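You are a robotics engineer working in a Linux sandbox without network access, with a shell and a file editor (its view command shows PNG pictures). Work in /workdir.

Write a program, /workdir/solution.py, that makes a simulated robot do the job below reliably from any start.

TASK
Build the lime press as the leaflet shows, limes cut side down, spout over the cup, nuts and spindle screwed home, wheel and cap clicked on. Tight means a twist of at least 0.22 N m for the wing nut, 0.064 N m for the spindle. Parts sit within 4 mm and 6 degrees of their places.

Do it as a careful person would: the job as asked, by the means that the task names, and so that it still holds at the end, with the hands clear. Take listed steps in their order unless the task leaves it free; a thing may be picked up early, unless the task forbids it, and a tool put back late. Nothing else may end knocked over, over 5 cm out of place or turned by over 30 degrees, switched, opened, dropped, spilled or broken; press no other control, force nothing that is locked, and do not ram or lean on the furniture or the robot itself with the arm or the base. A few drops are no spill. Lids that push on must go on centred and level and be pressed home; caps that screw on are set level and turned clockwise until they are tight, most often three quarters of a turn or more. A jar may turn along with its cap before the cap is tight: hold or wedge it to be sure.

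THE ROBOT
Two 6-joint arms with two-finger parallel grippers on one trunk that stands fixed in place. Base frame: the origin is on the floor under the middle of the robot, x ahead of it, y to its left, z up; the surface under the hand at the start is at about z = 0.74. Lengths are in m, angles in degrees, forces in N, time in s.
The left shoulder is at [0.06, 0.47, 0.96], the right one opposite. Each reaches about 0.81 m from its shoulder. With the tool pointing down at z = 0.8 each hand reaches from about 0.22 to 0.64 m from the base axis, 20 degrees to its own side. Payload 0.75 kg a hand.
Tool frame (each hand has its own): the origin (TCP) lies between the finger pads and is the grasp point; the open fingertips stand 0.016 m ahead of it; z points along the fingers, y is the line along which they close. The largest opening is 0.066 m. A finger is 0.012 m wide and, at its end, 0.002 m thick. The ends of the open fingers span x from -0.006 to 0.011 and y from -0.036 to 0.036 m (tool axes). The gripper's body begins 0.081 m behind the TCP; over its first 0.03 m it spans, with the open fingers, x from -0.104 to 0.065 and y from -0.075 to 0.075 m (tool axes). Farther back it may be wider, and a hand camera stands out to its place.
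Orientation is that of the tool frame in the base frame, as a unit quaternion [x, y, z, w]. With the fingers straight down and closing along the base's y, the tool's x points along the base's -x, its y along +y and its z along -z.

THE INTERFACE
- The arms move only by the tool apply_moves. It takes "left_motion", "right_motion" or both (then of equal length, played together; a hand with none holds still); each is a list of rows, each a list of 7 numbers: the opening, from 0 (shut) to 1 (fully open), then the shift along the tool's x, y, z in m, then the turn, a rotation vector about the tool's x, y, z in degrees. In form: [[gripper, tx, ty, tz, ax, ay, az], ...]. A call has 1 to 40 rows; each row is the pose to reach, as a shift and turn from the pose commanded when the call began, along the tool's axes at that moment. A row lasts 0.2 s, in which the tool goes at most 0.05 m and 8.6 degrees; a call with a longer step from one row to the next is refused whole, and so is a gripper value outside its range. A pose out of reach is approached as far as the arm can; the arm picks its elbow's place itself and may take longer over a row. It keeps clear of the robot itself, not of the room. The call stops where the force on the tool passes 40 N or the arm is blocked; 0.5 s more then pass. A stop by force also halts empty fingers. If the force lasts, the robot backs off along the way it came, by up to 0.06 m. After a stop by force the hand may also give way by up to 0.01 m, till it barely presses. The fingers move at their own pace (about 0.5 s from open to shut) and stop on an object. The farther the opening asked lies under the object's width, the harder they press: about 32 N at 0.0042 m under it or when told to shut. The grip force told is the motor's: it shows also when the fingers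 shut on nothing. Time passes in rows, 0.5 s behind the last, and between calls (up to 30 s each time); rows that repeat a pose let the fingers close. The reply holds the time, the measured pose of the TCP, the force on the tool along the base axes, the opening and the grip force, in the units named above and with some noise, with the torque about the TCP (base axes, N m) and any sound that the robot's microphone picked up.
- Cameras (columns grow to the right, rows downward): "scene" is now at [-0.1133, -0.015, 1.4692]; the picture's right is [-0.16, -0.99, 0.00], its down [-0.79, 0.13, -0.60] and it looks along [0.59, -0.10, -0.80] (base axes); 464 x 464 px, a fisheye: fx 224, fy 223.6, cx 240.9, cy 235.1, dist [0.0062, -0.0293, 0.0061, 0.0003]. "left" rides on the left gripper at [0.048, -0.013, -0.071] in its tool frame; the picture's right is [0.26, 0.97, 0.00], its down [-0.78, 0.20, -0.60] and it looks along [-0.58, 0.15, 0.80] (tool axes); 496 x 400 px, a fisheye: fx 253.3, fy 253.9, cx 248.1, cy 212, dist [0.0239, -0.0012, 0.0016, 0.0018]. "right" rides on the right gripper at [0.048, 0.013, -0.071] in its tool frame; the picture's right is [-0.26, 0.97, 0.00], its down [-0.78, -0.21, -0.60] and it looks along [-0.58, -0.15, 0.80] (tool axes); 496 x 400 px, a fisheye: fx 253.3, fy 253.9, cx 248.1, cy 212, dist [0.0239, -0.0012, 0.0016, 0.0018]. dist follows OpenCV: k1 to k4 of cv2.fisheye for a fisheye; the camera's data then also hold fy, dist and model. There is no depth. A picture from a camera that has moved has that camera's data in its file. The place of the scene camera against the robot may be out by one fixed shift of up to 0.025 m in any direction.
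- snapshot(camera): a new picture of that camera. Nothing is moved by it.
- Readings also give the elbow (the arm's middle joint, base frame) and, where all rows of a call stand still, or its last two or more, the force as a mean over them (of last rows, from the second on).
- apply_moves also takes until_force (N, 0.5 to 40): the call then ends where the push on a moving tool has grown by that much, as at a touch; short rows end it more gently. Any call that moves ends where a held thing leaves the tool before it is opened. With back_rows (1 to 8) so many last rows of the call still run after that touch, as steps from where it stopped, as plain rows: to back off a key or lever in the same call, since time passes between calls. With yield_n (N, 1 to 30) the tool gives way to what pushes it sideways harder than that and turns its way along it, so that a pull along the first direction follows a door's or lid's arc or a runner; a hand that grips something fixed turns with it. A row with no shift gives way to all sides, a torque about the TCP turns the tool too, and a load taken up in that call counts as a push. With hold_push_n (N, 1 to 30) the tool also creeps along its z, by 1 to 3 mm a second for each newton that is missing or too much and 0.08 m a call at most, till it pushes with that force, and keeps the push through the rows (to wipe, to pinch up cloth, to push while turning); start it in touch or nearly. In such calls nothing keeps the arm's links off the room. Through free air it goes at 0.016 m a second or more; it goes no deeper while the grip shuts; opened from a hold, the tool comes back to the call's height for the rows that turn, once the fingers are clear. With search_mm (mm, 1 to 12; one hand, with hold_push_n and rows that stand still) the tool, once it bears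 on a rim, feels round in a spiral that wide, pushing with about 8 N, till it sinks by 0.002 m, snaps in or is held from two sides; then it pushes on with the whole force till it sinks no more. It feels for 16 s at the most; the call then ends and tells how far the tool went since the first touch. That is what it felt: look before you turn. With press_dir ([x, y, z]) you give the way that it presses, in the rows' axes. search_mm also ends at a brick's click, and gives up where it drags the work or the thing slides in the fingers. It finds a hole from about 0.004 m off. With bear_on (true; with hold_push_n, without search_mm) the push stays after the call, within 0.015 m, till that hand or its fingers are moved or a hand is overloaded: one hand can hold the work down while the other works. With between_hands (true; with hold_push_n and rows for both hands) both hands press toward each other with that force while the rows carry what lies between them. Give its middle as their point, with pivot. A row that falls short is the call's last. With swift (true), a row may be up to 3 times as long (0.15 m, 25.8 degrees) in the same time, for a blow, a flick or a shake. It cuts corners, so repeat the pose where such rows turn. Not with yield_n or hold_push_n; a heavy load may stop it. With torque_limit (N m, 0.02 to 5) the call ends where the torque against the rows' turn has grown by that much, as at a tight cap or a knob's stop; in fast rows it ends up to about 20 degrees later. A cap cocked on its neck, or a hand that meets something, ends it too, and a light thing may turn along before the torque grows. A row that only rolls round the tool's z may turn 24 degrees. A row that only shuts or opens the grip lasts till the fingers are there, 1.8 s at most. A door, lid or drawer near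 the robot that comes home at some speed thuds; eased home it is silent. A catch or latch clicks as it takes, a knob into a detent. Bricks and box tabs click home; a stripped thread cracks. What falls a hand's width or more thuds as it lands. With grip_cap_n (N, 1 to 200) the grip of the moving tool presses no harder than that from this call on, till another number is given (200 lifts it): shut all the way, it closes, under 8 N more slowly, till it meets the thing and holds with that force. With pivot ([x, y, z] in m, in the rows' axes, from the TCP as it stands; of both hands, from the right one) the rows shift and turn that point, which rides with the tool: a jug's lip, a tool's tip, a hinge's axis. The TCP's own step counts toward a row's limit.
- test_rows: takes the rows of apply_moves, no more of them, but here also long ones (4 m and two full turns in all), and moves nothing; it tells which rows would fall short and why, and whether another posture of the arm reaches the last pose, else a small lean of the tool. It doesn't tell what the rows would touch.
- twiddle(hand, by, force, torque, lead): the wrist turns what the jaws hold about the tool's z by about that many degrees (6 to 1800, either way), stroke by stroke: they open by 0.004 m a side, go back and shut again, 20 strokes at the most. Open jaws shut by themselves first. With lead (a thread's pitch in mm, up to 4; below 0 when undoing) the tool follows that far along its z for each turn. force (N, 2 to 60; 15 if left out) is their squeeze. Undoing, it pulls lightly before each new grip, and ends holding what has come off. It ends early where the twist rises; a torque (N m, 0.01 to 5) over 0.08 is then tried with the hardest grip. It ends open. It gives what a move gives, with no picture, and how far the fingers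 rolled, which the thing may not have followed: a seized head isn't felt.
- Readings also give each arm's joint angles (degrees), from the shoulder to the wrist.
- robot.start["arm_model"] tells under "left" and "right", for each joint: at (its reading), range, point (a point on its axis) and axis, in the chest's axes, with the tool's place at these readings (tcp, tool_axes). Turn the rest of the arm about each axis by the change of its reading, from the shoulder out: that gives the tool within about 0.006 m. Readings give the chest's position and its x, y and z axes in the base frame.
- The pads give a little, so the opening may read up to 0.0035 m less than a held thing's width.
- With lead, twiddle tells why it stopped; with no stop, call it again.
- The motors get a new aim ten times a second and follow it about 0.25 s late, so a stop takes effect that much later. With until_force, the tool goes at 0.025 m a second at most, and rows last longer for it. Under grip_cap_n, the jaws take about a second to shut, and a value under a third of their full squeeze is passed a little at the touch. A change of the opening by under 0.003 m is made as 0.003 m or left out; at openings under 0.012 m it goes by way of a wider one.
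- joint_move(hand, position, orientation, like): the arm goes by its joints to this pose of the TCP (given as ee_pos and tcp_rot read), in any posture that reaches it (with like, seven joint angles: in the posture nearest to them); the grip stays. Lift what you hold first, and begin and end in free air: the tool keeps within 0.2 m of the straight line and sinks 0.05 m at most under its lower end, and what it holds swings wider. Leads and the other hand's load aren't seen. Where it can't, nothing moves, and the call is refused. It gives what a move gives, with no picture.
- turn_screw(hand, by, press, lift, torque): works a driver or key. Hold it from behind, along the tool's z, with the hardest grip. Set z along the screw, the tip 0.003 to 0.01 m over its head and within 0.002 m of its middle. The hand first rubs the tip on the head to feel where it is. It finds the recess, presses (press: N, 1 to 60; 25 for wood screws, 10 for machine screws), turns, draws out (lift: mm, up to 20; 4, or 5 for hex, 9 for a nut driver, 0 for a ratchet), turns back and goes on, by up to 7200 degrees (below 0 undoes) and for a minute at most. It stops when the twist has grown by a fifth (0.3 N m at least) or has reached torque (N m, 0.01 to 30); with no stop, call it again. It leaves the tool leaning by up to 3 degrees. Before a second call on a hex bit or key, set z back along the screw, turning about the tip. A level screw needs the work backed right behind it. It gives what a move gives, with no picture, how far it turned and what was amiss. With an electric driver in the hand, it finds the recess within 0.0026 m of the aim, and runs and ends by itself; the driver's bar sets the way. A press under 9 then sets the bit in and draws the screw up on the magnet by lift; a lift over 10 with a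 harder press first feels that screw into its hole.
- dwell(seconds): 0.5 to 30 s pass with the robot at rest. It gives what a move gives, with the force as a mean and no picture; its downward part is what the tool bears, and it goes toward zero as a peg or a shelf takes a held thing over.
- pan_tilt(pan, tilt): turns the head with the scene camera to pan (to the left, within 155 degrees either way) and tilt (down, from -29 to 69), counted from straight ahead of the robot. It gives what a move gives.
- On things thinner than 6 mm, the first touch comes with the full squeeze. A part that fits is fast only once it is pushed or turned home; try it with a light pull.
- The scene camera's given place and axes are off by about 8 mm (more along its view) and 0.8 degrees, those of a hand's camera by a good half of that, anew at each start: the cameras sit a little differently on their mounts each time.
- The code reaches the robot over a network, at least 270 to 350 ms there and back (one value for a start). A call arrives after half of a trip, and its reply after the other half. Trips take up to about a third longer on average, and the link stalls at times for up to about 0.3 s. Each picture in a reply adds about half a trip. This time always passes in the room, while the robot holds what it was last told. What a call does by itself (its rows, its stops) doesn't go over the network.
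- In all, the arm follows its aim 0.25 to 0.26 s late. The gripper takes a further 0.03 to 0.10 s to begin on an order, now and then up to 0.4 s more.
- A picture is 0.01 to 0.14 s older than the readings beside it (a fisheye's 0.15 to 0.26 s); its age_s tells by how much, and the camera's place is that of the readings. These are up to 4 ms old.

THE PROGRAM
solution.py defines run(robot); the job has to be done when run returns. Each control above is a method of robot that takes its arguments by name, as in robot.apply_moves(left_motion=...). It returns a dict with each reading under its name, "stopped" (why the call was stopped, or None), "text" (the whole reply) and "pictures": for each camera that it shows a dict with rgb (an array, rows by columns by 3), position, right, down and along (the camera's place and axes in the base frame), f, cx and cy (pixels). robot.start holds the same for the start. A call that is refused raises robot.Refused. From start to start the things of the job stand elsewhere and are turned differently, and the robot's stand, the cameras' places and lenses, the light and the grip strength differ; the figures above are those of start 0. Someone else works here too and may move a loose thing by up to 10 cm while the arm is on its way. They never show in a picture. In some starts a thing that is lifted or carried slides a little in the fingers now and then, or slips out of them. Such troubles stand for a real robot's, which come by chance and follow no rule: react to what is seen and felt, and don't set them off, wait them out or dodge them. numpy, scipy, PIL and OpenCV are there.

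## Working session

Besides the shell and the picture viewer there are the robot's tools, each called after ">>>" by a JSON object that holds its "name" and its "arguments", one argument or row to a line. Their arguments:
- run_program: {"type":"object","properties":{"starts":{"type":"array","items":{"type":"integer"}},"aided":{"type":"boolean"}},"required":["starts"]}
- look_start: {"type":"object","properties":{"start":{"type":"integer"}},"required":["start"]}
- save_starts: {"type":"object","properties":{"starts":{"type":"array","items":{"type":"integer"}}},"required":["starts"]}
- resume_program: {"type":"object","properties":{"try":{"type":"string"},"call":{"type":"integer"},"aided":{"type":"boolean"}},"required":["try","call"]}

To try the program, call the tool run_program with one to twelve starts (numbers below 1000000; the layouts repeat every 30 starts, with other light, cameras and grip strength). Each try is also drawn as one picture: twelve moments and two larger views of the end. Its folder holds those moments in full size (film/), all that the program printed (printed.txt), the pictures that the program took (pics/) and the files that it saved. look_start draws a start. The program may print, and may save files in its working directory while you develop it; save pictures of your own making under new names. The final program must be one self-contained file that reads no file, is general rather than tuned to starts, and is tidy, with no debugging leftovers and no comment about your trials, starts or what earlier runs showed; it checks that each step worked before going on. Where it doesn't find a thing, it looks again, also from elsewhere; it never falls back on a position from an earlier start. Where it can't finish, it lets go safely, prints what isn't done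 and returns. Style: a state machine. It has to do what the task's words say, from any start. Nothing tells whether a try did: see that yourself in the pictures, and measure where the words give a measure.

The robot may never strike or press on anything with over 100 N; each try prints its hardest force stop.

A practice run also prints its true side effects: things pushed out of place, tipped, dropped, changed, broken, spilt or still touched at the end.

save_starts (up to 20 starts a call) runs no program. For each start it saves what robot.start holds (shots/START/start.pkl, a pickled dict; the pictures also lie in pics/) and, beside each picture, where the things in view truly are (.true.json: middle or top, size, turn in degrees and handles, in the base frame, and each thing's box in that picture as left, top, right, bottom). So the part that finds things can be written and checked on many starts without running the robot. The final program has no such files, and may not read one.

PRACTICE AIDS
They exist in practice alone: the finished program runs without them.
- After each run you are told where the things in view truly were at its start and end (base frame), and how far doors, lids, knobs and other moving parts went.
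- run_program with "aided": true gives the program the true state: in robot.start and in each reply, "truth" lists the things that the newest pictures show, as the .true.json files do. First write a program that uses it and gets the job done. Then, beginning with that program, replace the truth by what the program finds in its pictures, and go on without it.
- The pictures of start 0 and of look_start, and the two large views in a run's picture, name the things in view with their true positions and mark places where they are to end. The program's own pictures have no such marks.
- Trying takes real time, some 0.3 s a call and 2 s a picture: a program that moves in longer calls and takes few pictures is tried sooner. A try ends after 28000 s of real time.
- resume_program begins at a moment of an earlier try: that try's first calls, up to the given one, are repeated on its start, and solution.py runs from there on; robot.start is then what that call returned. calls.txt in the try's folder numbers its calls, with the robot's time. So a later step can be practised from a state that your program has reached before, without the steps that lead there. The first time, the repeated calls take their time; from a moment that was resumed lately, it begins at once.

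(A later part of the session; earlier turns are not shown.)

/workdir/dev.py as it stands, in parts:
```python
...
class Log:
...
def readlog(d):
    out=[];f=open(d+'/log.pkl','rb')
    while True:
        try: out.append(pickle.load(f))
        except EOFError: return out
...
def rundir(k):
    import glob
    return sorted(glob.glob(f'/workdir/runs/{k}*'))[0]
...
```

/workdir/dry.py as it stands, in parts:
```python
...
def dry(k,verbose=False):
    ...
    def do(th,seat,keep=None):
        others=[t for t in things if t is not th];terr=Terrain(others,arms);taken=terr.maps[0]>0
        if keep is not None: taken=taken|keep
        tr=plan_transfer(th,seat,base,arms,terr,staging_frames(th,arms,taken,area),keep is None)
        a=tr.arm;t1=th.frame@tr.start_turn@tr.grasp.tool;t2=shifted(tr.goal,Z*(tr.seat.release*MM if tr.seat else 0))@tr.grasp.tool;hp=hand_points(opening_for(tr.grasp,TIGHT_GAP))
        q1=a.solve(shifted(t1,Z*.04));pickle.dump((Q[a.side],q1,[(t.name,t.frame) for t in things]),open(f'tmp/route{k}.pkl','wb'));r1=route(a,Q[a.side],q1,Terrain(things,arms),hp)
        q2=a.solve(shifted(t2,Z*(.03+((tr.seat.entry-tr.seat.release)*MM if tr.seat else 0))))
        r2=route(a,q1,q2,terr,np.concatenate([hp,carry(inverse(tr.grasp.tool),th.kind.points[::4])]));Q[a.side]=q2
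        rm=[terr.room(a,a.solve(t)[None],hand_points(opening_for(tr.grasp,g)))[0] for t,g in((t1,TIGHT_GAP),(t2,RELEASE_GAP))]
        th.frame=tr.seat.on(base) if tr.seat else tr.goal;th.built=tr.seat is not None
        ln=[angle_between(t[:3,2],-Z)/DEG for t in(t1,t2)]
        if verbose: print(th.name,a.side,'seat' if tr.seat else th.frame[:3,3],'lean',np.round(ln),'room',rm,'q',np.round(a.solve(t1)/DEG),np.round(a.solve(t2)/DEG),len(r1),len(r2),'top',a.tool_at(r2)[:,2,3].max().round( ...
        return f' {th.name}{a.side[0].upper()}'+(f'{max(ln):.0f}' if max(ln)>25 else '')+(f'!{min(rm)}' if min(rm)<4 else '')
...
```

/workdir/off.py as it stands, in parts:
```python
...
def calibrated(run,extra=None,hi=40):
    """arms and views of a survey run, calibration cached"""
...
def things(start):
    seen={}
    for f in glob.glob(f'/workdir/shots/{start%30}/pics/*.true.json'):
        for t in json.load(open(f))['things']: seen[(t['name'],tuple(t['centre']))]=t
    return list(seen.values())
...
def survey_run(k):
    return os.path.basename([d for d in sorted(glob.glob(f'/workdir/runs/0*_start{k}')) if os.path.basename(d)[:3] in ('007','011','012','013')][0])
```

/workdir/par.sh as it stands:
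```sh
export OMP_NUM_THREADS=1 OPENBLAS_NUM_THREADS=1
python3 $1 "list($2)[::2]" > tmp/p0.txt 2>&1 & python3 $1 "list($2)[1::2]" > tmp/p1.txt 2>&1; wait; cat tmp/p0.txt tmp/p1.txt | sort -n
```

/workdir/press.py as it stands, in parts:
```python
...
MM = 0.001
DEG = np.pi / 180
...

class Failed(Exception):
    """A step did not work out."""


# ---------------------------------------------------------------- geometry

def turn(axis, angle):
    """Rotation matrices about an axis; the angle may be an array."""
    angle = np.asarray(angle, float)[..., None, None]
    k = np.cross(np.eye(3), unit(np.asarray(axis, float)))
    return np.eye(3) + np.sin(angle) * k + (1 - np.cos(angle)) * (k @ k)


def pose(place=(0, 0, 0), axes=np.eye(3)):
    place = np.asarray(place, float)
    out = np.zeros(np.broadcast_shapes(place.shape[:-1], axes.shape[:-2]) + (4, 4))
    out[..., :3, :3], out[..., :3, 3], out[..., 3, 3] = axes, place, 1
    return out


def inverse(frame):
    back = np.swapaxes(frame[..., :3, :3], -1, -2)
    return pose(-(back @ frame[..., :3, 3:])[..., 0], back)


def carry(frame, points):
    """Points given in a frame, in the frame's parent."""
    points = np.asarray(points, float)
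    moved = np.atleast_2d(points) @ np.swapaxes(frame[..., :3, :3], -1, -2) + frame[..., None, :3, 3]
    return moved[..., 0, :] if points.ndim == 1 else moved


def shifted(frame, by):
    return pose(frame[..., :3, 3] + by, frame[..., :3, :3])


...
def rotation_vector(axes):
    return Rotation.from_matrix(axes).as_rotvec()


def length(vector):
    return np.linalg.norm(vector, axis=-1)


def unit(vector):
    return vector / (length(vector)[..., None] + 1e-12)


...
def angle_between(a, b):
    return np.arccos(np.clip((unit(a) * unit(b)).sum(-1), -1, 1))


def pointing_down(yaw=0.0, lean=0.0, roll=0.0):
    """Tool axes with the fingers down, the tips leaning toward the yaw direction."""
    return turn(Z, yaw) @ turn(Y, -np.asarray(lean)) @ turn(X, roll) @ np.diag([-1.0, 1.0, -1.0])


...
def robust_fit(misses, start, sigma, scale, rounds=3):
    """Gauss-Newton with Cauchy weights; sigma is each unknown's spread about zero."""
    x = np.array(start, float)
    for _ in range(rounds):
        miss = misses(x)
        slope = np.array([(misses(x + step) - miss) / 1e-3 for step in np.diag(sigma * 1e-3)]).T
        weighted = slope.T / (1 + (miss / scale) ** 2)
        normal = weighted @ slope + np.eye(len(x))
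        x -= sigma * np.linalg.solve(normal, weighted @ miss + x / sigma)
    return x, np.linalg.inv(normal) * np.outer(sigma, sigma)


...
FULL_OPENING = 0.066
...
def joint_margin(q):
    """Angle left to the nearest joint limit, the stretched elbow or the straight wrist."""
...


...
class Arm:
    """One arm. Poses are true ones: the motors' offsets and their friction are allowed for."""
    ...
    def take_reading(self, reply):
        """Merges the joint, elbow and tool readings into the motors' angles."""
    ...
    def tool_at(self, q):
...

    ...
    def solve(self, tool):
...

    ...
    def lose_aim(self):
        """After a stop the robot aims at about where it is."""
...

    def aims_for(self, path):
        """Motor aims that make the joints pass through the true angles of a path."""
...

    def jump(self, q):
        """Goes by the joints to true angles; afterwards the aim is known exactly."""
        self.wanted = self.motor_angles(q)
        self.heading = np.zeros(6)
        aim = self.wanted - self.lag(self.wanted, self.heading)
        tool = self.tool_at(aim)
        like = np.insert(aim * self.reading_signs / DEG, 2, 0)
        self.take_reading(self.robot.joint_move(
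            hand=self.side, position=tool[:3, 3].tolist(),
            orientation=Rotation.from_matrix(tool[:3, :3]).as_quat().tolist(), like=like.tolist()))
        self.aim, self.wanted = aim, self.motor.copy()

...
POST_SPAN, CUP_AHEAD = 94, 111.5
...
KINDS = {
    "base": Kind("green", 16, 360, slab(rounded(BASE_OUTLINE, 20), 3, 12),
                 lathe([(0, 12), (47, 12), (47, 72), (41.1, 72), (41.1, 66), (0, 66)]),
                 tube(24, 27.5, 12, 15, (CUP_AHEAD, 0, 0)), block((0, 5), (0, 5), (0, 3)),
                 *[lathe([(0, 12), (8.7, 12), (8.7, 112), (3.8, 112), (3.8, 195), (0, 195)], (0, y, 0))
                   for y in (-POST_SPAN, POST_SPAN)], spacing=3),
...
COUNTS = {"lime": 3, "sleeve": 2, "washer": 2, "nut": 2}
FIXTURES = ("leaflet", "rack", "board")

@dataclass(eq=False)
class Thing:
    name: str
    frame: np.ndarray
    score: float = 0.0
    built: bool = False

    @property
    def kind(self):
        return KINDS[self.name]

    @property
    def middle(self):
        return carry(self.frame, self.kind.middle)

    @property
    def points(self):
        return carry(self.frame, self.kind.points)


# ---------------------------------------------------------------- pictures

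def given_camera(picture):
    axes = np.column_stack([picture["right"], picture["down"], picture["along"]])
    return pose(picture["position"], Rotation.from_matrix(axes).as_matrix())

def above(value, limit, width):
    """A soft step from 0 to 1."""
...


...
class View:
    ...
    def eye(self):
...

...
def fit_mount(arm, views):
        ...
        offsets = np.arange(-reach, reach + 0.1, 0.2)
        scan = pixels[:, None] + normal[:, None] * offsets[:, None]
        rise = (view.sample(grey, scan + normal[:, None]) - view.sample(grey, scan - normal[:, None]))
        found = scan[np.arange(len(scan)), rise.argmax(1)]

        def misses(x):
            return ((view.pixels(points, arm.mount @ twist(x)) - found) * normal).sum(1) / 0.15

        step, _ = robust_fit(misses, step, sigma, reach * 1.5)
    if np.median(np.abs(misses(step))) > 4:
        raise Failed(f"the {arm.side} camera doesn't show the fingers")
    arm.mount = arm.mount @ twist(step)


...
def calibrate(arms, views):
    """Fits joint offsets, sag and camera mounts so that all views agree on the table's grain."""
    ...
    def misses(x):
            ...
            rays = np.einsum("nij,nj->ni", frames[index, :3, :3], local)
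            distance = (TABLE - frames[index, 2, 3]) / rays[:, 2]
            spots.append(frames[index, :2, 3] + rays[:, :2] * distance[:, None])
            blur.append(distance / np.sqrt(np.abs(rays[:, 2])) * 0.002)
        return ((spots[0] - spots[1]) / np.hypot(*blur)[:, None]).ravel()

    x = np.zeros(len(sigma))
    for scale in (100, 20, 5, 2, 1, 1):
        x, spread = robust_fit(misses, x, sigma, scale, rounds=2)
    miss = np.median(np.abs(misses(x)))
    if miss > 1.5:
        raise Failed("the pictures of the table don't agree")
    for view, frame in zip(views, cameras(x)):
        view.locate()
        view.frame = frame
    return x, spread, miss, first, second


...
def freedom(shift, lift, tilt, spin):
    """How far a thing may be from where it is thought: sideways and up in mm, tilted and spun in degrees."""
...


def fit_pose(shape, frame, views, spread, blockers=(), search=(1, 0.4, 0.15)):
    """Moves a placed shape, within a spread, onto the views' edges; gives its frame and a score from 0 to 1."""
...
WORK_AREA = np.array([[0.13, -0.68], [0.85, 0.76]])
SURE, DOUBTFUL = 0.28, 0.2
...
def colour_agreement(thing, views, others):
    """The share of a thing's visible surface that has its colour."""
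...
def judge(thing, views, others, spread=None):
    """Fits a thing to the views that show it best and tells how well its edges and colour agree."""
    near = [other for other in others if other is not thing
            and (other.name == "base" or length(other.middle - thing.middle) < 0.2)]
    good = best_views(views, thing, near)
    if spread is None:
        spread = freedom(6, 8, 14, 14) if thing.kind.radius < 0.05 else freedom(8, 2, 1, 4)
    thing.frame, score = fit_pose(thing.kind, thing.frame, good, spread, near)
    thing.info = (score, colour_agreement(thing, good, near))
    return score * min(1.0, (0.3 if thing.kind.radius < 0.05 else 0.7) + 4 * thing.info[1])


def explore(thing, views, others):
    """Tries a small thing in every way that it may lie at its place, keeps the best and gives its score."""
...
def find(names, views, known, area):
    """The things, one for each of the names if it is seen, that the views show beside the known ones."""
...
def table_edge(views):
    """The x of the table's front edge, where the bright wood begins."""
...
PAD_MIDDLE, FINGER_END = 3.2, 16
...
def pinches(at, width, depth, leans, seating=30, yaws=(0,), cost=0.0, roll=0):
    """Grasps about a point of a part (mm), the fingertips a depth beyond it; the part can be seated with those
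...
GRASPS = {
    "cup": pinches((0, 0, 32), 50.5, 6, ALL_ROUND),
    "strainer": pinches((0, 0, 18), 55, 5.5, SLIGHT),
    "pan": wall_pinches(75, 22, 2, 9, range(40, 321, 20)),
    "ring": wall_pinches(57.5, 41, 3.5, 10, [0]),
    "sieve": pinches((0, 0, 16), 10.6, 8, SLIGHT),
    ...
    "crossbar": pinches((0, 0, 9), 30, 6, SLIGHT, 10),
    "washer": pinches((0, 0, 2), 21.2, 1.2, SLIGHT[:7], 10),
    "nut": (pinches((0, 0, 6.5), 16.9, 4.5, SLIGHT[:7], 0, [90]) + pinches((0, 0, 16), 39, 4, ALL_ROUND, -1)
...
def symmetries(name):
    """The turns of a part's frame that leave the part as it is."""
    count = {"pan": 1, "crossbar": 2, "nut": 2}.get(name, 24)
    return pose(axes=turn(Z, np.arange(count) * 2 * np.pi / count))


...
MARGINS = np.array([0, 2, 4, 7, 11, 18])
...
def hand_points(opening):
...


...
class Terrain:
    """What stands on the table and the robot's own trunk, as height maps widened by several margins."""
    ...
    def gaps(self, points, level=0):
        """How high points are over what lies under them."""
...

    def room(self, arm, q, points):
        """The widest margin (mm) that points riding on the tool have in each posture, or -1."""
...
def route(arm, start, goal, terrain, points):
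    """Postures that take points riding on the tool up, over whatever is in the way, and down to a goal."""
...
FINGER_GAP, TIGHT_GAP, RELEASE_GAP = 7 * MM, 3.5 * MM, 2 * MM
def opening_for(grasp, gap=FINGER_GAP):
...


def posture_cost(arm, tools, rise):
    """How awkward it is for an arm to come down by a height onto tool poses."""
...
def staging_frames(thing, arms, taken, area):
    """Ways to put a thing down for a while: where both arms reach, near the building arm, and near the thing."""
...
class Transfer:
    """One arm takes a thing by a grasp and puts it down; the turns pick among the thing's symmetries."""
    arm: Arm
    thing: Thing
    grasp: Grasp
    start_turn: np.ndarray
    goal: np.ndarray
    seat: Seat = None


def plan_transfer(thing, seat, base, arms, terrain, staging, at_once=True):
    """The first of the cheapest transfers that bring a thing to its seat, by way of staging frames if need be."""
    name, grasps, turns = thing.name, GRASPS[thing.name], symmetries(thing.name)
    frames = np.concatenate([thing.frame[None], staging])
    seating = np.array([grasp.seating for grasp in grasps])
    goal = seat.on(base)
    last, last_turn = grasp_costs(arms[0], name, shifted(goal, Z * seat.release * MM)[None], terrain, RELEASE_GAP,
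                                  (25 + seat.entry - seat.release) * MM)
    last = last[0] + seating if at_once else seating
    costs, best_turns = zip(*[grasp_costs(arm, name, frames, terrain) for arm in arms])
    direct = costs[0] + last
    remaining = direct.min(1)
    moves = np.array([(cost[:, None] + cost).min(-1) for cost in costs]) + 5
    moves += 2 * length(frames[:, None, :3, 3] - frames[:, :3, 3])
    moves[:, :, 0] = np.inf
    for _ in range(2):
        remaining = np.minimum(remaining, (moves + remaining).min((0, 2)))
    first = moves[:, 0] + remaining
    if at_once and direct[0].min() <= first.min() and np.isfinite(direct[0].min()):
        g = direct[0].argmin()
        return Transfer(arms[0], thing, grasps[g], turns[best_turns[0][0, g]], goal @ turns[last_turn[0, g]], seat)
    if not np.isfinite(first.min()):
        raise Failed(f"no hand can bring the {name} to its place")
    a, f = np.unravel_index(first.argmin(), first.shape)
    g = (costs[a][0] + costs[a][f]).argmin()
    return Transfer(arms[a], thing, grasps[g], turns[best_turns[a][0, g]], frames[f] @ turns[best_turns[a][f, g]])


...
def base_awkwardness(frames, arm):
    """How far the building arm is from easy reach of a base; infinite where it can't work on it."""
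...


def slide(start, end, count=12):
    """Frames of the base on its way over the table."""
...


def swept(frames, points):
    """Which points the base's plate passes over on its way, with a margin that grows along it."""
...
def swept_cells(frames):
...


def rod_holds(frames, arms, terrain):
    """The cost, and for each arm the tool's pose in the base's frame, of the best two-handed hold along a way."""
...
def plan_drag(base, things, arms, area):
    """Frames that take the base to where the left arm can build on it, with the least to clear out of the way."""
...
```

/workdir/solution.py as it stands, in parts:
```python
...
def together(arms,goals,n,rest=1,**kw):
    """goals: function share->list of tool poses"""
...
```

View /workdir/tmp/a.png

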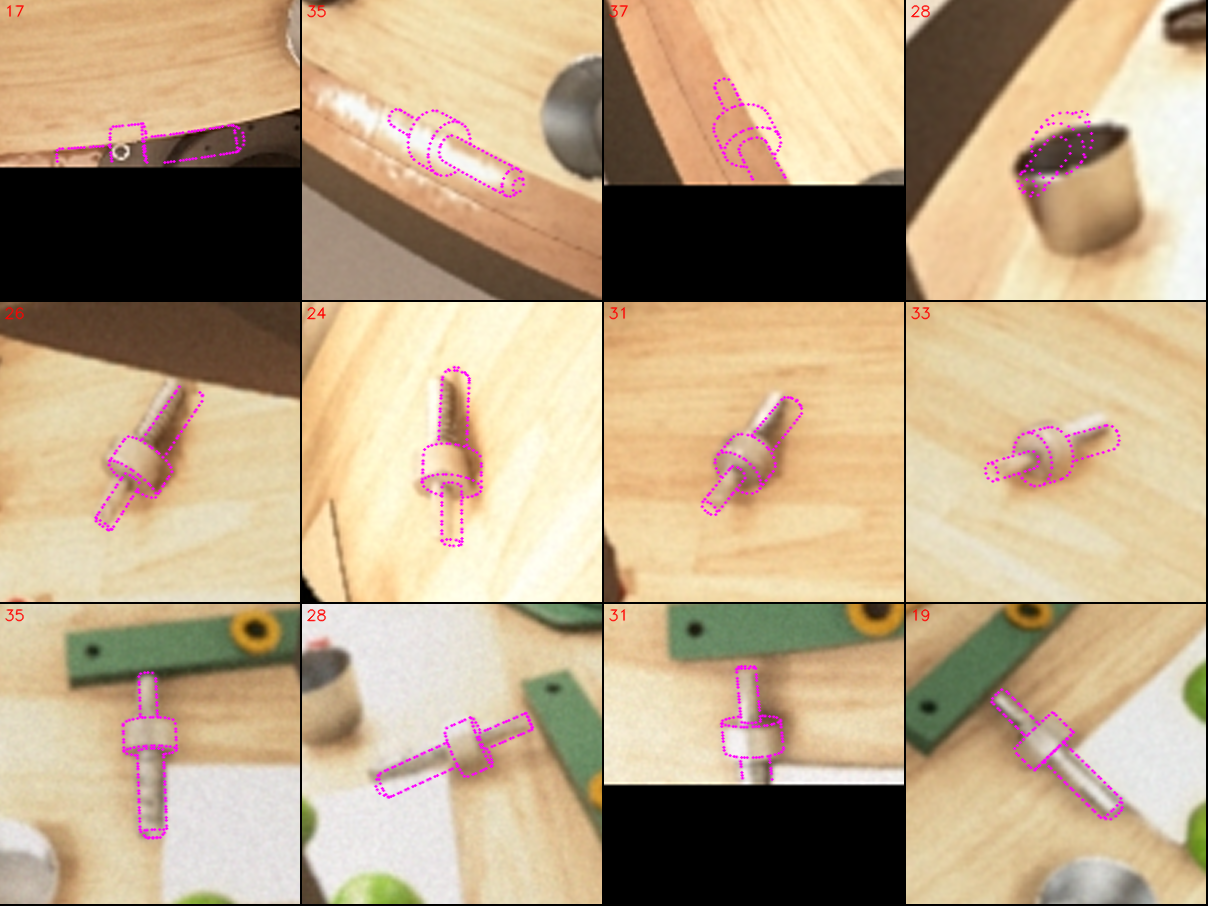

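```bash
cd /workdir
python3 - <<'EOF'
s=open('src/50_find.py').read()
s=s.replace('''    thing.info = (score, colour_agreement(thing, good, near))
    return score * min(1.0, (0.3 if thing.kind.radius < 0.05 else 0.7) + 4 * thing.info[1])''','''    return score * min(1.0, (0.3 if thing.kind.radius < 0.05 else 0.7) + 4 * colour_agreement(thing, good, near))''')
open('src/50_find.py','w').write(s)
s=open('src/30_calib.py').read()
s=s.replace("        x, spread = robust_fit(misses, x, sigma, scale, rounds=2)\n    miss = np.median(np.abs(misses(x)))\n    if miss > 1.5:","        x = robust_fit(misses, x, sigma, scale, rounds=2)\n    if np.median(np.abs(misses(x))) > 1.5:").replace("\n    return x, spread, miss, first, second","").replace("step, _ = robust_fit","step = robust_fit")
open('src/30_calib.py','w').write(s)
s=open('src/00_head.py').read()
s=s.replace("    return x, np.linalg.inv(normal) * np.outer(sigma, sigma)","    return x")
s=s.replace('''class Failed(Exception):
    """A step did not work out."""
''','''class Failed(Exception):
    """A step did not work out."""


class Lost(Failed):
    """A thing is not where it was thought to be."""

    def __init__(self, thing):
        super().__init__(f"the {thing.name} isn't where it should be")
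        self.thing = thing
''')
s=s.replace('''def pointing_down(''','''def swung(axes, toward):
    """The axes turned by the least angle that brings their z into a direction."""
    pivot = np.cross(axes[:, 2], unit(toward))
    return turn(pivot, angle_between(axes[:, 2], toward)) @ axes


def pointing_down(''')
open('src/00_head.py','w').write(s)
s=open('src/55_grasps.py').read()
old=s[s.index('@dataclass(eq=False)\nclass Seat'):]
new='''@dataclass(eq=False)
class Seat:
    """Where a part belongs (mm, in the base's frame), how far above that it begins to go in, how far above that
    it is let go, and the part that it goes into, if that isn't the base."""
    name: str
    place: tuple
    entry: float
    release: float = 0
    guide: str = None

    def on(self, base):
        return base.frame @ pose(np.array(self.place) * MM)


POSTS = (-POST_SPAN, POST_SPAN)
SEATS = [Seat("cup", (CUP_AHEAD, 0, 12), 3), Seat("strainer", (CUP_AHEAD, 0, 41), 11, guide="cup"),
         Seat("pan", (0, 0, 66), 6), Seat("ring", (0, 0, 75), 8, guide="pan"),
         Seat("sieve", (0, 0, 75), 50, guide="ring"),
         *[Seat("lime", turn(Z, yaw * DEG) @ (29.5, 0, 77), 4, 3, "ring") for yaw in (0, 120, 240)],
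         Seat("plate", (0, 0, 102.6), 23, guide="ring"), *[Seat("sleeve", (0, y, 112), 83) for y in POSTS],
         Seat("crossbar", (0, 0, 162), 33), *[Seat("washer", (0, y, 178), 17, 2) for y in POSTS],
         *[Seat("nut", (0, y, 181), 14, 10) for y in POSTS],
         Seat("spindle", (0, 0, 140), 42, 36, "crossbar"), Seat("wheel", (0, 0, 201), 27, guide="spindle"),
         Seat("cap", (0, 0, 217), 11, guide="spindle")]
'''
s=s.replace(old,new).replace('"washer": pinches((0, 0, 2), 21.2, 1.2,','"washer": pinches((0, 0, 1.5), 21.2, 1.5,')
open('src/55_grasps.py','w').write(s)
s=open('src/16_parts.py').read()
s=s.replace('''    built: bool = False

''','''    seat: object = None

''')
open('src/16_parts.py','w').write(s)
s=open('dry.py').read().replace("th.built=tr.seat is not None","th.seat=tr.seat").replace("t.built","t.seat").replace("th.built","th.seat");open('dry.py','w').write(s)
EOF
cat > src/70_cell.py <<'EOF'


# ---------------------------------------------------------------- the work cell: moving and looking

SIGHT = unit(np.array([-0.3, 0, 0.95]))
SEEN = 0.2


def refit(thing, views, others, spread):
    """Fits a thing anew to close views and gives the score; a round thing keeps its turn about its axis."""
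    near = [other for other in others if other is not thing
            and length(other.middle - thing.middle) < 0.08 + thing.kind.radius + other.kind.radius]
    frame, score = fit_pose(thing.kind, thing.frame, views, spread, near)
    if len(symmetries(thing.name)) > 2 and thing.name != "base":
        frame[:3, :3] = swung(thing.frame[:3, :3], frame[:3, 2])
    thing.frame = frame
    return score


def stand_upright(thing, views, others):
    """A small thing that seems nearly upright is taken to be so."""
    if thing.kind.radius < 0.025 and angle_between(thing.frame[:3, 2], Z) < 6 * DEG:
        thing.frame = pose(thing.middle, swung(thing.frame[:3, :3], Z)) @ pose(-thing.kind.middle)
        refit(thing, views, others, freedom(1, 1, 0, 3))


class Cell:
    """The arms and what is known of the things on the table."""

    def __init__(self, robot):
        self.robot = robot
        self.arms = [Arm(robot, "left"), Arm(robot, "right")]
        self.things, self.area = [], WORK_AREA.copy()
        self.held, self.in_hand = None, None

    def named(self, name):
        return [thing for thing in self.things if thing.name == name]

    @property
    def base(self):
        return self.named("base")[0]

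    def besides(self, *things):
        return [thing for thing in self.things if thing not in things]

    def terrain(self, *without):
        return Terrain(self.besides(self.held, *without), self.arms)

    def move(self, arm, path, **options):
        """Follows postures through free air; a stop or an emptied hand is trouble."""
        width = arm.opening
        stopped = arm.follow(path, **options)
        if self.held and arm.grip == 0:
            self.held.frame = arm.tool @ self.in_hand
            if arm.opening < max(width - 6 * MM, 0.8 * MM):
                dropped, self.held = self.held, None
                raise Lost(dropped)
        if stopped:
            raise Failed(f"the {arm.side} arm was stopped: {stopped}")

    def go(self, arm, tool, step=0.015, rest=2):
        self.move(arm, arm.line(tool, step), rest=rest)

    def settle(self, arm, tool, within=0.4 * MM):
        """Corrects what the readings show to be left of the way to a pose."""
        for _ in range(5):
            self.go(arm, tool)
            if length(arm.tool[:3, 3] - tool[:3, 3]) < within:
                break

    def load(self, arm):
        """Points of the hand and of what it holds, in the tool frame."""
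        points = hand_points(arm.opening)
        if self.held and arm.grip == 0:
            surface = self.held.kind.points
            points = np.concatenate([points, carry(self.in_hand, surface[::len(surface) // 300 + 1])])
        return points

    def travel(self, arm, tool, alone=True):
        """Takes an arm to a tool pose over everything in the way, the other arm being parked first."""
        if alone:
            self.park(self.arms[arm is self.arms[0]])
        self.move(arm, route(arm, arm.q, arm.solve(tool), self.terrain(), self.load(arm)), rest=3)

    def park(self, arm):
        if length(arm.tool[:3, 3] - parking(arm)[:3, 3]) > 0.03:
            self.travel(arm, parking(arm), alone=False)

    def beside(self, arm, tool, rise):
        """A free pose above a tool pose and to one side of it, for a second angle of view."""
        shifts = np.array([(0, 0.03, 0), (0, -0.03, 0), (0.025, 0, 0), (-0.025, 0, 0), (0, 0, 0)]) @ tool[:3, :3].T
        tools = shifted(tool, shifts * [1, 1, 0] + rise * Z)
        q, cost = posture_cost(arm, tools, 0)
        able = np.isfinite(cost)
        cost[able] += 40 / (self.terrain().room(arm, q[able], self.load(arm)) + 1.001)
        return tools[np.argmin(cost + [0, 0, 1, 1, 4])]

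    def look_at(self, point, distance, count=2, avoid=()):
        """Pictures of a point, from directions that differ from each other and from those to avoid."""
        axes = pointing_down(np.arange(0, 360, 20)[:, None] * DEG, np.array([-20, -5, 10, 25, 40]) * DEG)
        axes, terrain, options = axes.reshape(-1, 3, 3), self.terrain(), []
        for arm, farther in itertools.product(self.arms, (0, 0.05, 0.1)):
            tools = pose(point - axes @ (SIGHT * (distance + farther) + arm.mount[:3, 3]), axes)
            q, cost = posture_cost(arm, tools, 0)
            able = np.flatnonzero(np.isfinite(cost))
            for index in able[terrain.room(arm, q[able], hand_points(FULL_OPENING)) == MARGINS[-1]]:
                line = point + np.linspace(0.015, distance + farther, 60)[:, None] * -(axes[index] @ SIGHT)
                options.append((cost[index] + 30 * farther + 4 * (terrain.gaps(line).min() < 0), arm, tools[index]))
        views, rays = [], list(avoid)
        while options and len(views) < count:
            _, arm, tool = min(options, key=lambda option: option[0] + sum(
                8 * max(1 - angle_between(option[2][:3, :3] @ SIGHT, ray) / (40 * DEG), 0) for ray in rays))
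            options = [option for option in options if option[1] is arm]
            arm.grip = 1.0
            self.travel(arm, tool)
            views.append(arm.look())
            rays.append(tool[:3, :3] @ SIGHT)
        return views

    def inspect(self, thing, views=None):
        """Finds from near by how a thing lies that is about at its known place."""
        views = views or self.look_at(thing.middle, 0.13 + thing.kind.radius)
        thing.score = judge(thing, views, self.things)
        if thing.score < SURE and thing.kind.radius < 0.05:
            thing.score = explore(thing, views, self.things)
        if thing.score < SURE:
            raise Lost(thing)

    def track_press(self, views, spread):
        """Fits the base anew and takes what is built on it along."""
        base, built = self.base, [thing for thing in self.things if thing.seat and thing is not self.held]
        before = base.frame
        if refit(base, views, self.things, spread) < SEEN:
            base.frame = before
            raise Lost(base)
        for thing in built:
            thing.frame = base.frame @ inverse(before) @ thing.frame

    def track_held(self, arm, view):
        """Fits how the held thing lies in the hand."""
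        thing = self.held
        to_world = np.kron(np.eye(2), view.tool[:3, :3])
        for spread in ((2.5, 1.5, 1.2, 4, 4, 4), (8, 3, 8, 10, 20, 10)):
            thing.frame = view.tool @ self.in_hand
            score = refit(thing, [view], [], to_world @ np.diag(np.array(spread) * np.repeat([MM, DEG], 3)))
            if score > SURE:
                self.in_hand = inverse(view.tool) @ thing.frame
                return
        thing.frame = view.tool @ self.in_hand


def parking(arm):
    return pose((0.3, 0.4 * arm.sign, 1.03), pointing_down())


def move_both(arms, paths):
    """Takes both arms along tool poses together."""
    rows = {}
    for arm, tools in zip(arms, paths):
        aims = arm.aims_for(arm.solve(np.array([*tools, tools[-1], tools[-1]])))
        rows[f"{arm.side}_motion"] = arm.rows(arm.tool_at(arm.aim), arm.tool_at(np.array(aims)))
        arm.aim = aims[-1]
    reply = arms[0].robot.apply_moves(**rows)
    for arm in arms:
        arm.take_reading(reply)
        if reply["stopped"]:
            arm.lose_aim()
    return reply["stopped"]
EOF
cat > src/80_job.py <<'EOF'


# ---------------------------------------------------------------- the job, as a state machine

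SURVEY = [(0.30, 0.40, 0.96, 0, 0, 0), (0.45, 0.43, 0.87, 35, 0, -20), (0.54, 0.40, 0.96, 0, 12, 0),
          (0.42, 0.36, 0.90, -95, 0, 0), (0.47, 0.24, 1.0, -15, 8, 0), (0.36, 0.27, 0.99, -30, -15, 20),
          (0.30, 0.12, 1.0, -20, 0, 0), (0.36, 0.04, 1.02, -50, 25, 0)]
EVERYTHING = [name for name in KINDS for _ in range(COUNTS.get(name, 1))]
HOPS = np.array([(0, 0), (0, 0), (1, 0), (-1, 0), (0, 1), (0, -1), (2, 0), (-2, 0),
                 (1, 1), (-1, -1), (1, -1), (-1, 1)]) * 0.9 * MM


class Job(Cell):
    """Each state does one step, checks it and returns the next state."""

    def __init__(self, robot):
        super().__init__(robot)
        self.views, self.transfer, self.way = [], None, None
        self.troubles = 0

    def run(self):
        state = self.survey
        while state:
            state = self.step(state)

    def step(self, state):
        try:
            return state()
        except (Failed, self.robot.Refused) as trouble:
            print(f"{state.__name__}: {trouble}")
            self.trouble = trouble
            return None

    def missing(self):
        names = list(EVERYTHING)
        for thing in self.things:
            names.remove(thing.name)
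        return names

    def survey(self):
        """Looks the table over with both hand cameras and calibrates the arms by these pictures."""
        for arm in self.arms:
            arm.jump(arm.solve(parking(arm)))
        self.views = []
        for arm in self.arms:
            for x, y, z, yaw, lean, roll in SURVEY:
                if z > 0.98 > arm.tool[2, 3]:
                    self.go(arm, shifted(arm.tool, 0.08 * Z), 0.02, rest=0)
                axes = pointing_down(yaw * arm.sign * DEG, lean * DEG, roll * arm.sign * DEG)
                self.go(arm, pose((x, y * arm.sign, z), axes), 0.03, rest=3)
                self.views.append(arm.look())
            self.go(arm, parking(arm), 0.03)
        calibrate(self.arms, self.views)
        self.area[0, 0] = table_edge(self.views)
        return self.locate

    def locate(self):
        """Finds what is missing in the latest views and takes a close look at what is doubtful."""
        found = find(self.missing(), self.views, self.things, np.array([[self.area[0, 0] - 0.03, WORK_AREA[0, 1]], WORK_AREA[1]]))
        self.things += found
        sideways = np.concatenate([thing.points[:, 1] for thing in self.things])
        self.area = np.array([[self.area[0, 0], sideways.min()], [0.76, sideways.max() + 0.17]])
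        for thing in found:
            if thing.score < 0.3 and thing.name not in FIXTURES:
                try:
                    self.inspect(thing)
                except Lost:
                    self.things.remove(thing)
        return self.choose

    def choose(self):
        """Decides on the next step."""
        seat = next((seat for seat in SEATS if not any(thing.seat is seat for thing in self.things)), None)
        if seat is None:
            return self.finish
        if not np.isfinite(base_awkwardness(self.base.frame, self.arms[0])) and seat is SEATS[0]:
            if self.way is None:
                self.way = plan_drag(self.base, self.things, self.arms, self.area)
            in_the_way = [thing for thing in self.things
                          if thing.name not in (*FIXTURES, "base") and swept(self.way, thing.points).any()]
            if not in_the_way:
                return self.drag
            return self.plan(in_the_way[0], next(seat for seat in SEATS if seat.name == in_the_way[0].name), False)
        loose = [thing for thing in self.named(seat.name) if not thing.seat]
        return self.plan(min(loose, key=lambda thing: length(thing.middle - self.base.middle)), seat, True)

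    def plan(self, thing, seat, at_once):
        terrain = self.terrain(thing)
        taken = (terrain.maps[0] > 0) | (not at_once and swept_cells(self.way))
        staging = staging_frames(thing, self.arms, taken, self.area)
        self.transfer = plan_transfer(thing, seat, self.base, self.arms, terrain, staging, at_once)
        return self.pick

    def drag(self):
        """Slides the base by its two rods to where the left arm reaches all of it from above."""
        way, self.way, base = self.way, None, self.base
        _, holds = rod_holds(way, self.arms, self.terrain(base))
        if holds is None:
            raise Failed("the rods can't be reached")
        tools = []
        for arm, hold in zip(self.arms, holds):
            arm.grip = 0.5
            self.travel(arm, shifted(base.frame @ hold, 0.05 * Z), alone=arm is self.arms[0])
            self.track_press([arm.look()], freedom(8, 3, 0.7, 2))
            tools.append(base.frame @ hold)
        for arm, tool in zip(self.arms, tools):
            self.settle(arm, tool, 1.5 * MM)
            arm.set_opening(0)
        stopped = any(abs(arm.opening - 7.6 * MM) > 3 * MM for arm in self.arms)
        steps = slide(way[0], way[-1], 30) @ inverse(way[0])
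        steps = np.array([steps[0]] * 4 + [*steps] + [steps[-1]] * 3)
        steps[1:-1, 2, 3] += np.minimum(0.005 * np.minimum(np.arange(1, 36), np.arange(35, 0, -1) * 2), 0.018)
        stopped = stopped or move_both(self.arms, [steps @ tool for tool in tools])
        if not stopped:
            base.frame = way[-1]
        for arm in self.arms:
            arm.set_opening(0.03)
        for arm in self.arms:
            self.go(arm, shifted(arm.tool, 0.05 * Z))
        self.track_press([self.arms[0].look()], freedom(20, 3, 0.7, 8))
        self.park(self.arms[1])
        return self.choose

    def pick(self):
        """Looks at the thing from two places, grips it and lifts it."""
        arm, thing, grasp = self.transfer.arm, self.transfer.thing, self.transfer.grasp
        hold, planned = self.transfer.start_turn @ grasp.tool, thing.frame
        tool = planned @ hold
        over = (thing.points[:, 2].max() - carry(tool, FINGER_END * MM * Z)[2] + 0.01) * Z
        terrain, q = self.terrain(thing), arm.solve(tool)[None]
        gap = max(np.linspace(TIGHT_GAP, FINGER_GAP, 4), key=lambda gap: min(
            gap, (terrain.room(arm, q, hand_points(opening_for(grasp, gap)))[0] + 2) * MM))
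        arm.grip = 1.0
        self.travel(arm, self.beside(arm, shifted(tool, over), 0.015))
        views = [arm.look()]
        if refit(thing, views, self.things, freedom(8, 3, 8, 10)) < SEEN:
            thing.frame = planned
        arm.grip = opening_for(grasp, gap) / FULL_OPENING
        self.go(arm, shifted(tool, over + (thing.frame - planned)[:3, 3] * [1, 1, 0]), rest=3)
        views.append(arm.look())
        if refit(thing, views, self.things, freedom(3, 4, 6, 6)) < SEEN:
            thing.frame = planned
            raise Lost(thing)
        stand_upright(thing, views, self.things)
        tool = thing.frame @ hold
        self.settle(arm, shifted(tool, over / 2), 1 * MM)
        self.go(arm, shifted(tool, 3 * MM * Z), 0.006)
        self.move(arm, arm.line(tool), rest=2, free=False)
        before = arm.tool
        arm.set_opening(0)
        if abs(arm.opening + 1 * MM - grasp.width) > 3.5 * MM or arm.opening < 0.5 * MM:
            raise Failed(f"the {thing.name} isn't gripped")
        self.in_hand = inverse(before) @ thing.frame @ self.transfer.start_turn
        self.in_hand[1, 3] -= carry(self.in_hand, carry(grasp.tool, (PAD_MIDDLE * MM, 0, 0.01)))[1]
        self.held, thing.seat = thing, None
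        self.go(arm, shifted(tool, 0.03 * Z), 0.008, rest=3)
        self.track_held(arm, arm.look())
        return self.insert if self.transfer.seat else self.put_down

    def let_go(self, arm, gap, rise):
        """Opens the fingers a little and draws the hand straight up."""
        thing, self.held = self.held, None
        thing.frame = arm.tool @ self.in_hand
        arm.set_opening(min(max(arm.opening, self.transfer.grasp.width) + 2 * gap, FULL_OPENING))
        self.go(arm, shifted(arm.tool, rise * Z), 0.01, rest=3)

    def put_down(self):
        """Sets the held thing on a free place of the table."""
        arm, thing, goal = self.transfer.arm, self.held, self.transfer.goal
        self.travel(arm, shifted(goal @ inverse(self.in_hand), 0.025 * Z))
        self.track_held(arm, arm.look())
        tool = goal @ inverse(self.in_hand)
        self.go(arm, shifted(tool, 6 * MM * Z), 0.01)
        self.move(arm, arm.line(shifted(tool, -1.5 * MM * Z), 0.004), rest=2, free=False)
        self.let_go(arm, TIGHT_GAP, 0.04)
        thing.frame = goal
        if refit(thing, [arm.look()], self.things, freedom(5, 2, 4, 10)) < SEEN:
            raise Lost(thing)
        return self.choose

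    def aim_at_seat(self, arm, views, spread):
        """The frame that the held thing is to get, by fresh fits of it, the press and the part it goes into."""
        seat = self.transfer.seat
        self.track_held(arm, views[-1])
        self.track_press(views, spread)
        goal = seat.on(self.base) @ self.transfer.end_turn
        for guide in self.named(seat.guide):
            refit(guide, views, self.things, freedom(1.5, 0.7, 0.3, 0.3))
            goal[:2, 3] += (guide.frame - guide.seat.on(self.base))[:2, 3]
        return goal

    def insert(self):
        """Brings the held thing over its seat, lines it up by sight and lowers it in."""
        arm, thing, seat = self.transfer.arm, self.held, self.transfer.seat

        def tool(height, shift=np.zeros(3)):
            return goal @ pose(height * MM * Z) @ inverse(self.in_hand) @ pose(shift)

        goal = seat.on(self.base) @ self.transfer.end_turn
        self.travel(arm, self.beside(arm, tool(seat.entry + 10), 0.018))
        views = [arm.look()]
        goal = self.aim_at_seat(arm, views, freedom(8, 4, 0.7, 2))
        probe = max(seat.release, seat.entry - 8)
        for hop in HOPS:
            shift = np.array([*hop, 0])
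            self.go(arm, tool(seat.entry + 8), 0.01, rest=3)
            views = [views[0], arm.look()]
            goal = self.aim_at_seat(arm, views, freedom(1.5, 1.5, 0.4, 0.5))
            self.settle(arm, tool(seat.entry + 7, shift), 0.7 * MM)
            for height in (4.5, 2):
                self.go(arm, tool(seat.entry + height, shift))
            self.move(arm, arm.line(tool(probe - 2, shift), 0.003), rest=3, free=False)
            height = carry(inverse(goal), self.held.frame[:3, 3])[2] / MM
            if height < max(seat.entry - 2.5, seat.release + 1.5):
                break
        else:
            raise Failed(f"the {thing.name} doesn't go in")
        if probe > seat.release:
            self.move(arm, arm.line(tool(seat.release - 1, shift), 0.006), rest=2, free=False)
        if thing.name in ("nut", "spindle", "wheel", "cap"):
            return None
        self.let_go(arm, RELEASE_GAP if thing.name == "lime" else TIGHT_GAP, (seat.entry - seat.release + 25) * MM)
        return self.check

    def check(self):
        """Looks whether the thing sits in its seat."""
        arm, thing, seat = self.transfer.arm, self.transfer.thing, self.transfer.seat
        arm.set_opening(FULL_OPENING)
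        views = [arm.look()]
        self.travel(arm, self.beside(arm, arm.tool, 0.005))
        views.append(arm.look())
        self.track_press(views, freedom(3, 2, 0.5, 1))
        thing.frame = seat.on(self.base) @ self.transfer.end_turn
        if refit(thing, views, self.things, freedom(5, 6, 6, 6)) < SEEN:
            raise Lost(thing)
        off = inverse(seat.on(self.base) @ self.transfer.end_turn) @ thing.frame
        if length(off[:3, 3]) < 3 * MM and length(rotation_vector(off[:3, :3])) < 4.5 * DEG:
            thing.seat = seat
        return self.choose

    def finish(self):
        for arm in self.arms:
            self.park(arm)


def run(robot):
    Job(robot).run()
EOF
python3 - <<'EOF'
s=open('/workdir/src/60_plan.py').read()
s=s.replace('''    goal: np.ndarray
    seat: Seat = None
''','''    goal: np.ndarray = None
    seat: Seat = None
    end_turn: np.ndarray = None
''').replace("turns[best_turns[0][0, g]], goal @ turns[last_turn[0, g]], seat)","turns[best_turns[0][0, g]], None, seat, turns[last_turn[0, g]])")
open('/workdir/src/60_plan.py','w').write(s)
s=open('/workdir/dry.py').read().replace("        a=tr.arm;","        if tr.seat: tr.goal=tr.seat.on(base)@tr.end_turn\n        a=tr.arm;");open('/workdir/dry.py','w').write(s)
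s=open('/workdir/src/10_arm.py').read()
a=s.index('    def go(');b=s.index('    def jump(');s=s[:a]+s[b:]
open('/workdir/src/10_arm.py','w').write(s)
s=open('/workdir/src/55_grasps.py').read().replace('{"pan": 1, "crossbar": 2, "nut": 2}','{"base": 1, "pan": 1, "crossbar": 2, "nut": 2}');open('/workdir/src/55_grasps.py','w').write(s)
s=open('/workdir/src/70_cell.py').read().replace(' > 2 and thing.name != "base":',' > 2:');open('/workdir/src/70_cell.py','w').write(s)
EOF
cat > exp/common.py <<'EOF'
# ---- practice harness
import dev,time,pickle,os,json,traceback
np.set_printoptions(precision=1,suppress=True,linewidth=200)
TR=open('trace.txt','w');JOB=None;FITS=open('fits.pkl','wb')
def say(*a):
    r=JOB.robot;print(f'{r.n} {max(x.reply["clock"] for x in JOB.arms):.0f}s',*a,file=TR,flush=True)
def sounds(arm):
    return [l for l in arm.reply['text'].split('\n') if l and not l.startswith(('left','right','clock','chest','head'))]
_look=Arm.look
def look(arm):
    v=_look(arm);v.n=JOB.robot.n;return v
Arm.look=look
_refit=refit
def refit(thing,views,others,spread):
    f0=thing.frame;t0=time.process_time();s=_refit(thing,views,others,spread);T=views[-1].tool
    d=carry(thing.frame,thing.kind.middle)-carry(f0,thing.kind.middle);r=rotation_vector(thing.frame[:3,:3]@f0[:3,:3].T)
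    held=thing is JOB.held
    say('   fit','HELD' if held else '',thing.name,[v.n for v in views],f'{s:.2f}',T[:3,:3].T@d*1e3,T[:3,:3].T@r/DEG,f'{time.process_time()-t0:.1f}s')
    pickle.dump(dict(name=thing.name,held=held,views=[(v.n,v.frame,v.tool,v.opening,v.arm.side,v.arm.mount) for v in views],start=f0,frame=thing.frame,score=s,spread=spread,others=[(o.name,o.frame) for o in others if o is not thing]),FITS);FITS.flush()
    return s
_follow=Arm.follow
def follow(arm,path,rest=1,free=True,**kw):
    st=_follow(arm,path,rest,free,**kw);g=arm.tool_at(np.asarray(path)[-1]);e=inverse(g)@arm.tool
    say('  ',arm.side[0],len(path),'' if free else 'TOUCH',g[:3,3]*1e3,'err',e[:3,3]*1e3,rotation_vector(e[:3,:3])/DEG,'F',arm.force,f'op{arm.opening*1e3:.1f}',st or '',sounds(arm) or '')
    return st
Arm.follow=follow
_open=Arm.set_opening
def set_opening(arm,w,*a,**kw):
    t=arm.tool;_open(arm,w,*a,**kw);say('  ',arm.side[0],f'open {w*1e3:.1f} -> {arm.opening*1e3:.1f} sq{arm.squeeze:.0f} moved',(inverse(t)@arm.tool)[:3,3]*1e3,sounds(arm) or '')
Arm.set_opening=set_opening
def dump(job,state):
    class Pk(pickle.Pickler):
        def persistent_id(s,o):
            if o is job.robot: return 'robot'
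            if isinstance(o,Seat): return ('seat',SEATS.index(o))
            if isinstance(o,(Arm,Thing,Transfer,Grasp,View,Lost,Failed)): return None
        def reducer_override(s,o):
            if isinstance(o,type) and o.__name__ in ('Arm','Thing','Transfer','Grasp','View'): return (dev.klass,(o.__name__,))
            return NotImplemented
    d={k:v for k,v in job.__dict__.items() if k not in('views','trouble') and not callable(v)}
    Pk(open(f'ck_{job.robot.n}.pkl','wb')).dump((state.__name__ if state else None,d))
def restore(job,f):
    dev.CLASSES.update(Arm=Arm,Thing=Thing,Transfer=Transfer,Grasp=Grasp,View=View)
    class Un(pickle.Unpickler):
        def persistent_load(s,p): return job.robot if p=='robot' else SEATS[p[1]]
    name,d=Un(open(f,'rb')).load();job.__dict__.update(d)
    if 'clock' in job.robot.start:
        for a in job.arms: a.take_reading(job.robot.start)
    return getattr(job,name) if name else None
def begin(robot):
    global JOB
    cfg=json.load(open('/workdir/tmp/cfg.json'));robot=dev.Log(robot)
    if cfg.get('resume'):
        d=dev.rundir(cfg['resume'][0]);n=cfg['resume'][1]
        s0=dev.readlog(d)[0][3];s0=s0 if s0['pictures'] else pickle.load(open(d+'/s0.pkl','rb'));pickle.dump(s0,open('s0.pkl','wb'))
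        now=robot.start;robot.start=s0;JOB=Job(robot);robot.start=now;robot.n=n
        return JOB,restore(JOB,f'{d}/ck_{n}.pkl'),cfg
    JOB=Job(robot);return JOB,JOB.survey,cfg
def drive(job,state,stop=lambda job,state:False):
    while state and not stop(job,state):
        t=job.transfer;t0=time.process_time()
        say('STATE',state.__name__,*((t.arm.side,t.thing.name,'seat' if t.seat else 'stage',f'w{t.grasp.width*1e3:.0f} lean{angle_between(t.grasp.tool[:3,2],-Z)/DEG:.0f}') if t and state.__name__ not in('choose','drag','locate','search') else ()))
        try: name=state.__name__;state=job.step(state)
        except Exception: print(traceback.format_exc());say(traceback.format_exc());return None
        if name in('locate',): say([(t.name,round(t.score,2)) for t in job.things if t.score<.33],'missing',job.missing())
        if name=='check':
            off=inverse(t.seat.on(job.base)@t.end_turn)@t.thing.frame;say('CHECK',t.thing.name,off[:3,3]*1e3,rotation_vector(off[:3,:3])/DEG,bool(t.thing.seat))
        dump(job,state)
    return state
_print=print
def print(*a,**k):
    _print(*a,**k)
    if 'file' not in k and JOB: say('PRINT',*a)
EOF
cat >> dev.py <<'EOF'
CLASSES={}
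def klass(n): return CLASSES[n]
EOF
cat > exp/full.py <<'EOF'
def run(robot):
    job,state,cfg=begin(robot)
    drive(job,state,lambda job,state:state.__name__=='pick' and job.transfer.thing.name==cfg.get('until'))
    print('clock',job.arms[0].reply['clock'],'calls',job.robot.n,'cpu',round(time.process_time()))
EOF
echo '{"until":"lime"}' > tmp/cfg.json; python3 build.py exp/full.py; python3 - <<'EOF'
import off
from press import *
arms,V=off.calibrated(off.survey_run(0))
for a in arms:
  for x,y,z,yaw,lean,roll in SURVEY:
    q=a.solve(pose((x,y*a.sign,z),pointing_down(yaw*a.sign*DEG,lean*DEG,roll*a.sign*DEG)));print((q/DEG).round(),round(joint_margin(q)/DEG))
EOF
```

```text
[-16. -17. 127.   0.  70. -16.] 45
[  3.  11. 117. -25.  43. -16.] 37
[ -9.  19.  85.   2.  65. -10.] 49
[-17.  11. 108.   0.  61.  78.] 55
[-30.  17.  79.   2.  76. -16.] 46
[-43.  13.  90.  16.  96. -11.] 26
[-56.  13.  84.   0.  83. -36.] 39
[-56.  16.  79.   3.  59.  -7.] 52
[ 16. -17. 127.   0.  70.  16.] 45
[ -3.  11. 117.  25.  44.  15.] 38
[ 9. 19. 85. -2. 65. 10.] 49
[ 17.  11. 108.   0.  61. -78.] 55
[30. 17. 79. -2. 76. 16.] 46
[ 43.  13.  90. -16.  96.  11.] 26
[56. 13. 84.  0. 83. 36.] 39
[56. 16. 79. -3. 59.  7.] 52
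```

>>> {"name": "run_program", "arguments": {
  "starts": [0]
}}

```text
start 0: the program ran to its end; ended at 674 s after 404 calls; force stops 0; side effects: sp cup is still touched; picture: runs/015_start0/film.png
truly, at the start (base frame, m): screw press base middle [0.397, 0.083, 0.837], turned -88.0 degrees; juice cup middle [0.22, -0.076, 0.76], turned 32.0 degrees; pip strainer middle [0.262, 0.252, 0.751], turned -103.0 degrees; juice pan middle [0.433, 0.302, 0.754], turned -85.0 degrees; slotted press ring middle [0.464, 0.468, 0.765], turned 86.0 degrees; brass sieve middle [0.311, 0.543, 0.752], turned -69.0 degrees; lime half middle [0.226, 0.108, 0.753], turned 24.0 degrees; lime half middle [0.223, -0.21, 0.761], turned 65.0 degrees; lime half middle [0.446, -0.39, 0.753], turned 23.0 degrees; press plate middle [0.237, 0.391, 0.759], turned -97.0 degrees; crossbar middle [0.365, -0.211, 0.75], turned -90.0 degrees; brass sleeve middle [0.54, 0.011, 0.765], turned 100.0 degrees; washer middle [0.447, -0.22, 0.757], turned -90.0 degrees; brass sleeve middle [0.316, -0.175, 0.765], turned 30.0 degrees; washer middle [0.447, -0.26, 0.757], turned -90.0 degrees; wing nut middle [0.369, -0.455, 0.748], turned -150.0 degrees
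truly, at the end (base frame, m): screw press base middle [0.425, 0.214, 0.837], turned -123.0 degrees; juice cup middle [0.37, 0.246, 0.827], turned 13.0 degrees; pip strainer middle [0.262, 0.252, 0.751], turned -103.0 degrees; juice pan middle [0.611, 0.415, 0.754], turned -1.0 degrees; slotted press ring middle [0.464, 0.468, 0.765], turned 86.0 degrees; brass sieve middle [0.311, 0.543, 0.752], turned -69.0 degrees; lime half middle [0.226, 0.108, 0.753], turned 24.0 degrees; lime half middle [0.223, -0.21, 0.761], turned 65.0 degrees; lime half middle [0.446, -0.39, 0.753], turned 23.0 degrees; press plate middle [0.237, 0.391, 0.759], turned -97.0 degrees; crossbar middle [0.365, -0.211, 0.75], turned -90.0 degrees; washer middle [0.447, -0.22, 0.757], turned -90.0 degrees; brass sleeve middle [0.316, -0.175, 0.765], turned 30.0 degrees; wing nut middle [0.369, -0.455, 0.748], turned -150.0 degrees; spindle middle [0.646, -0.313, 0.753], turned -89.0 degrees; hand wheel middle [0.229, -0.385, 0.748], turned 62.0 degrees
insert: the cup isn't where it should be
clock 673.7 calls 404 cpu 93
```

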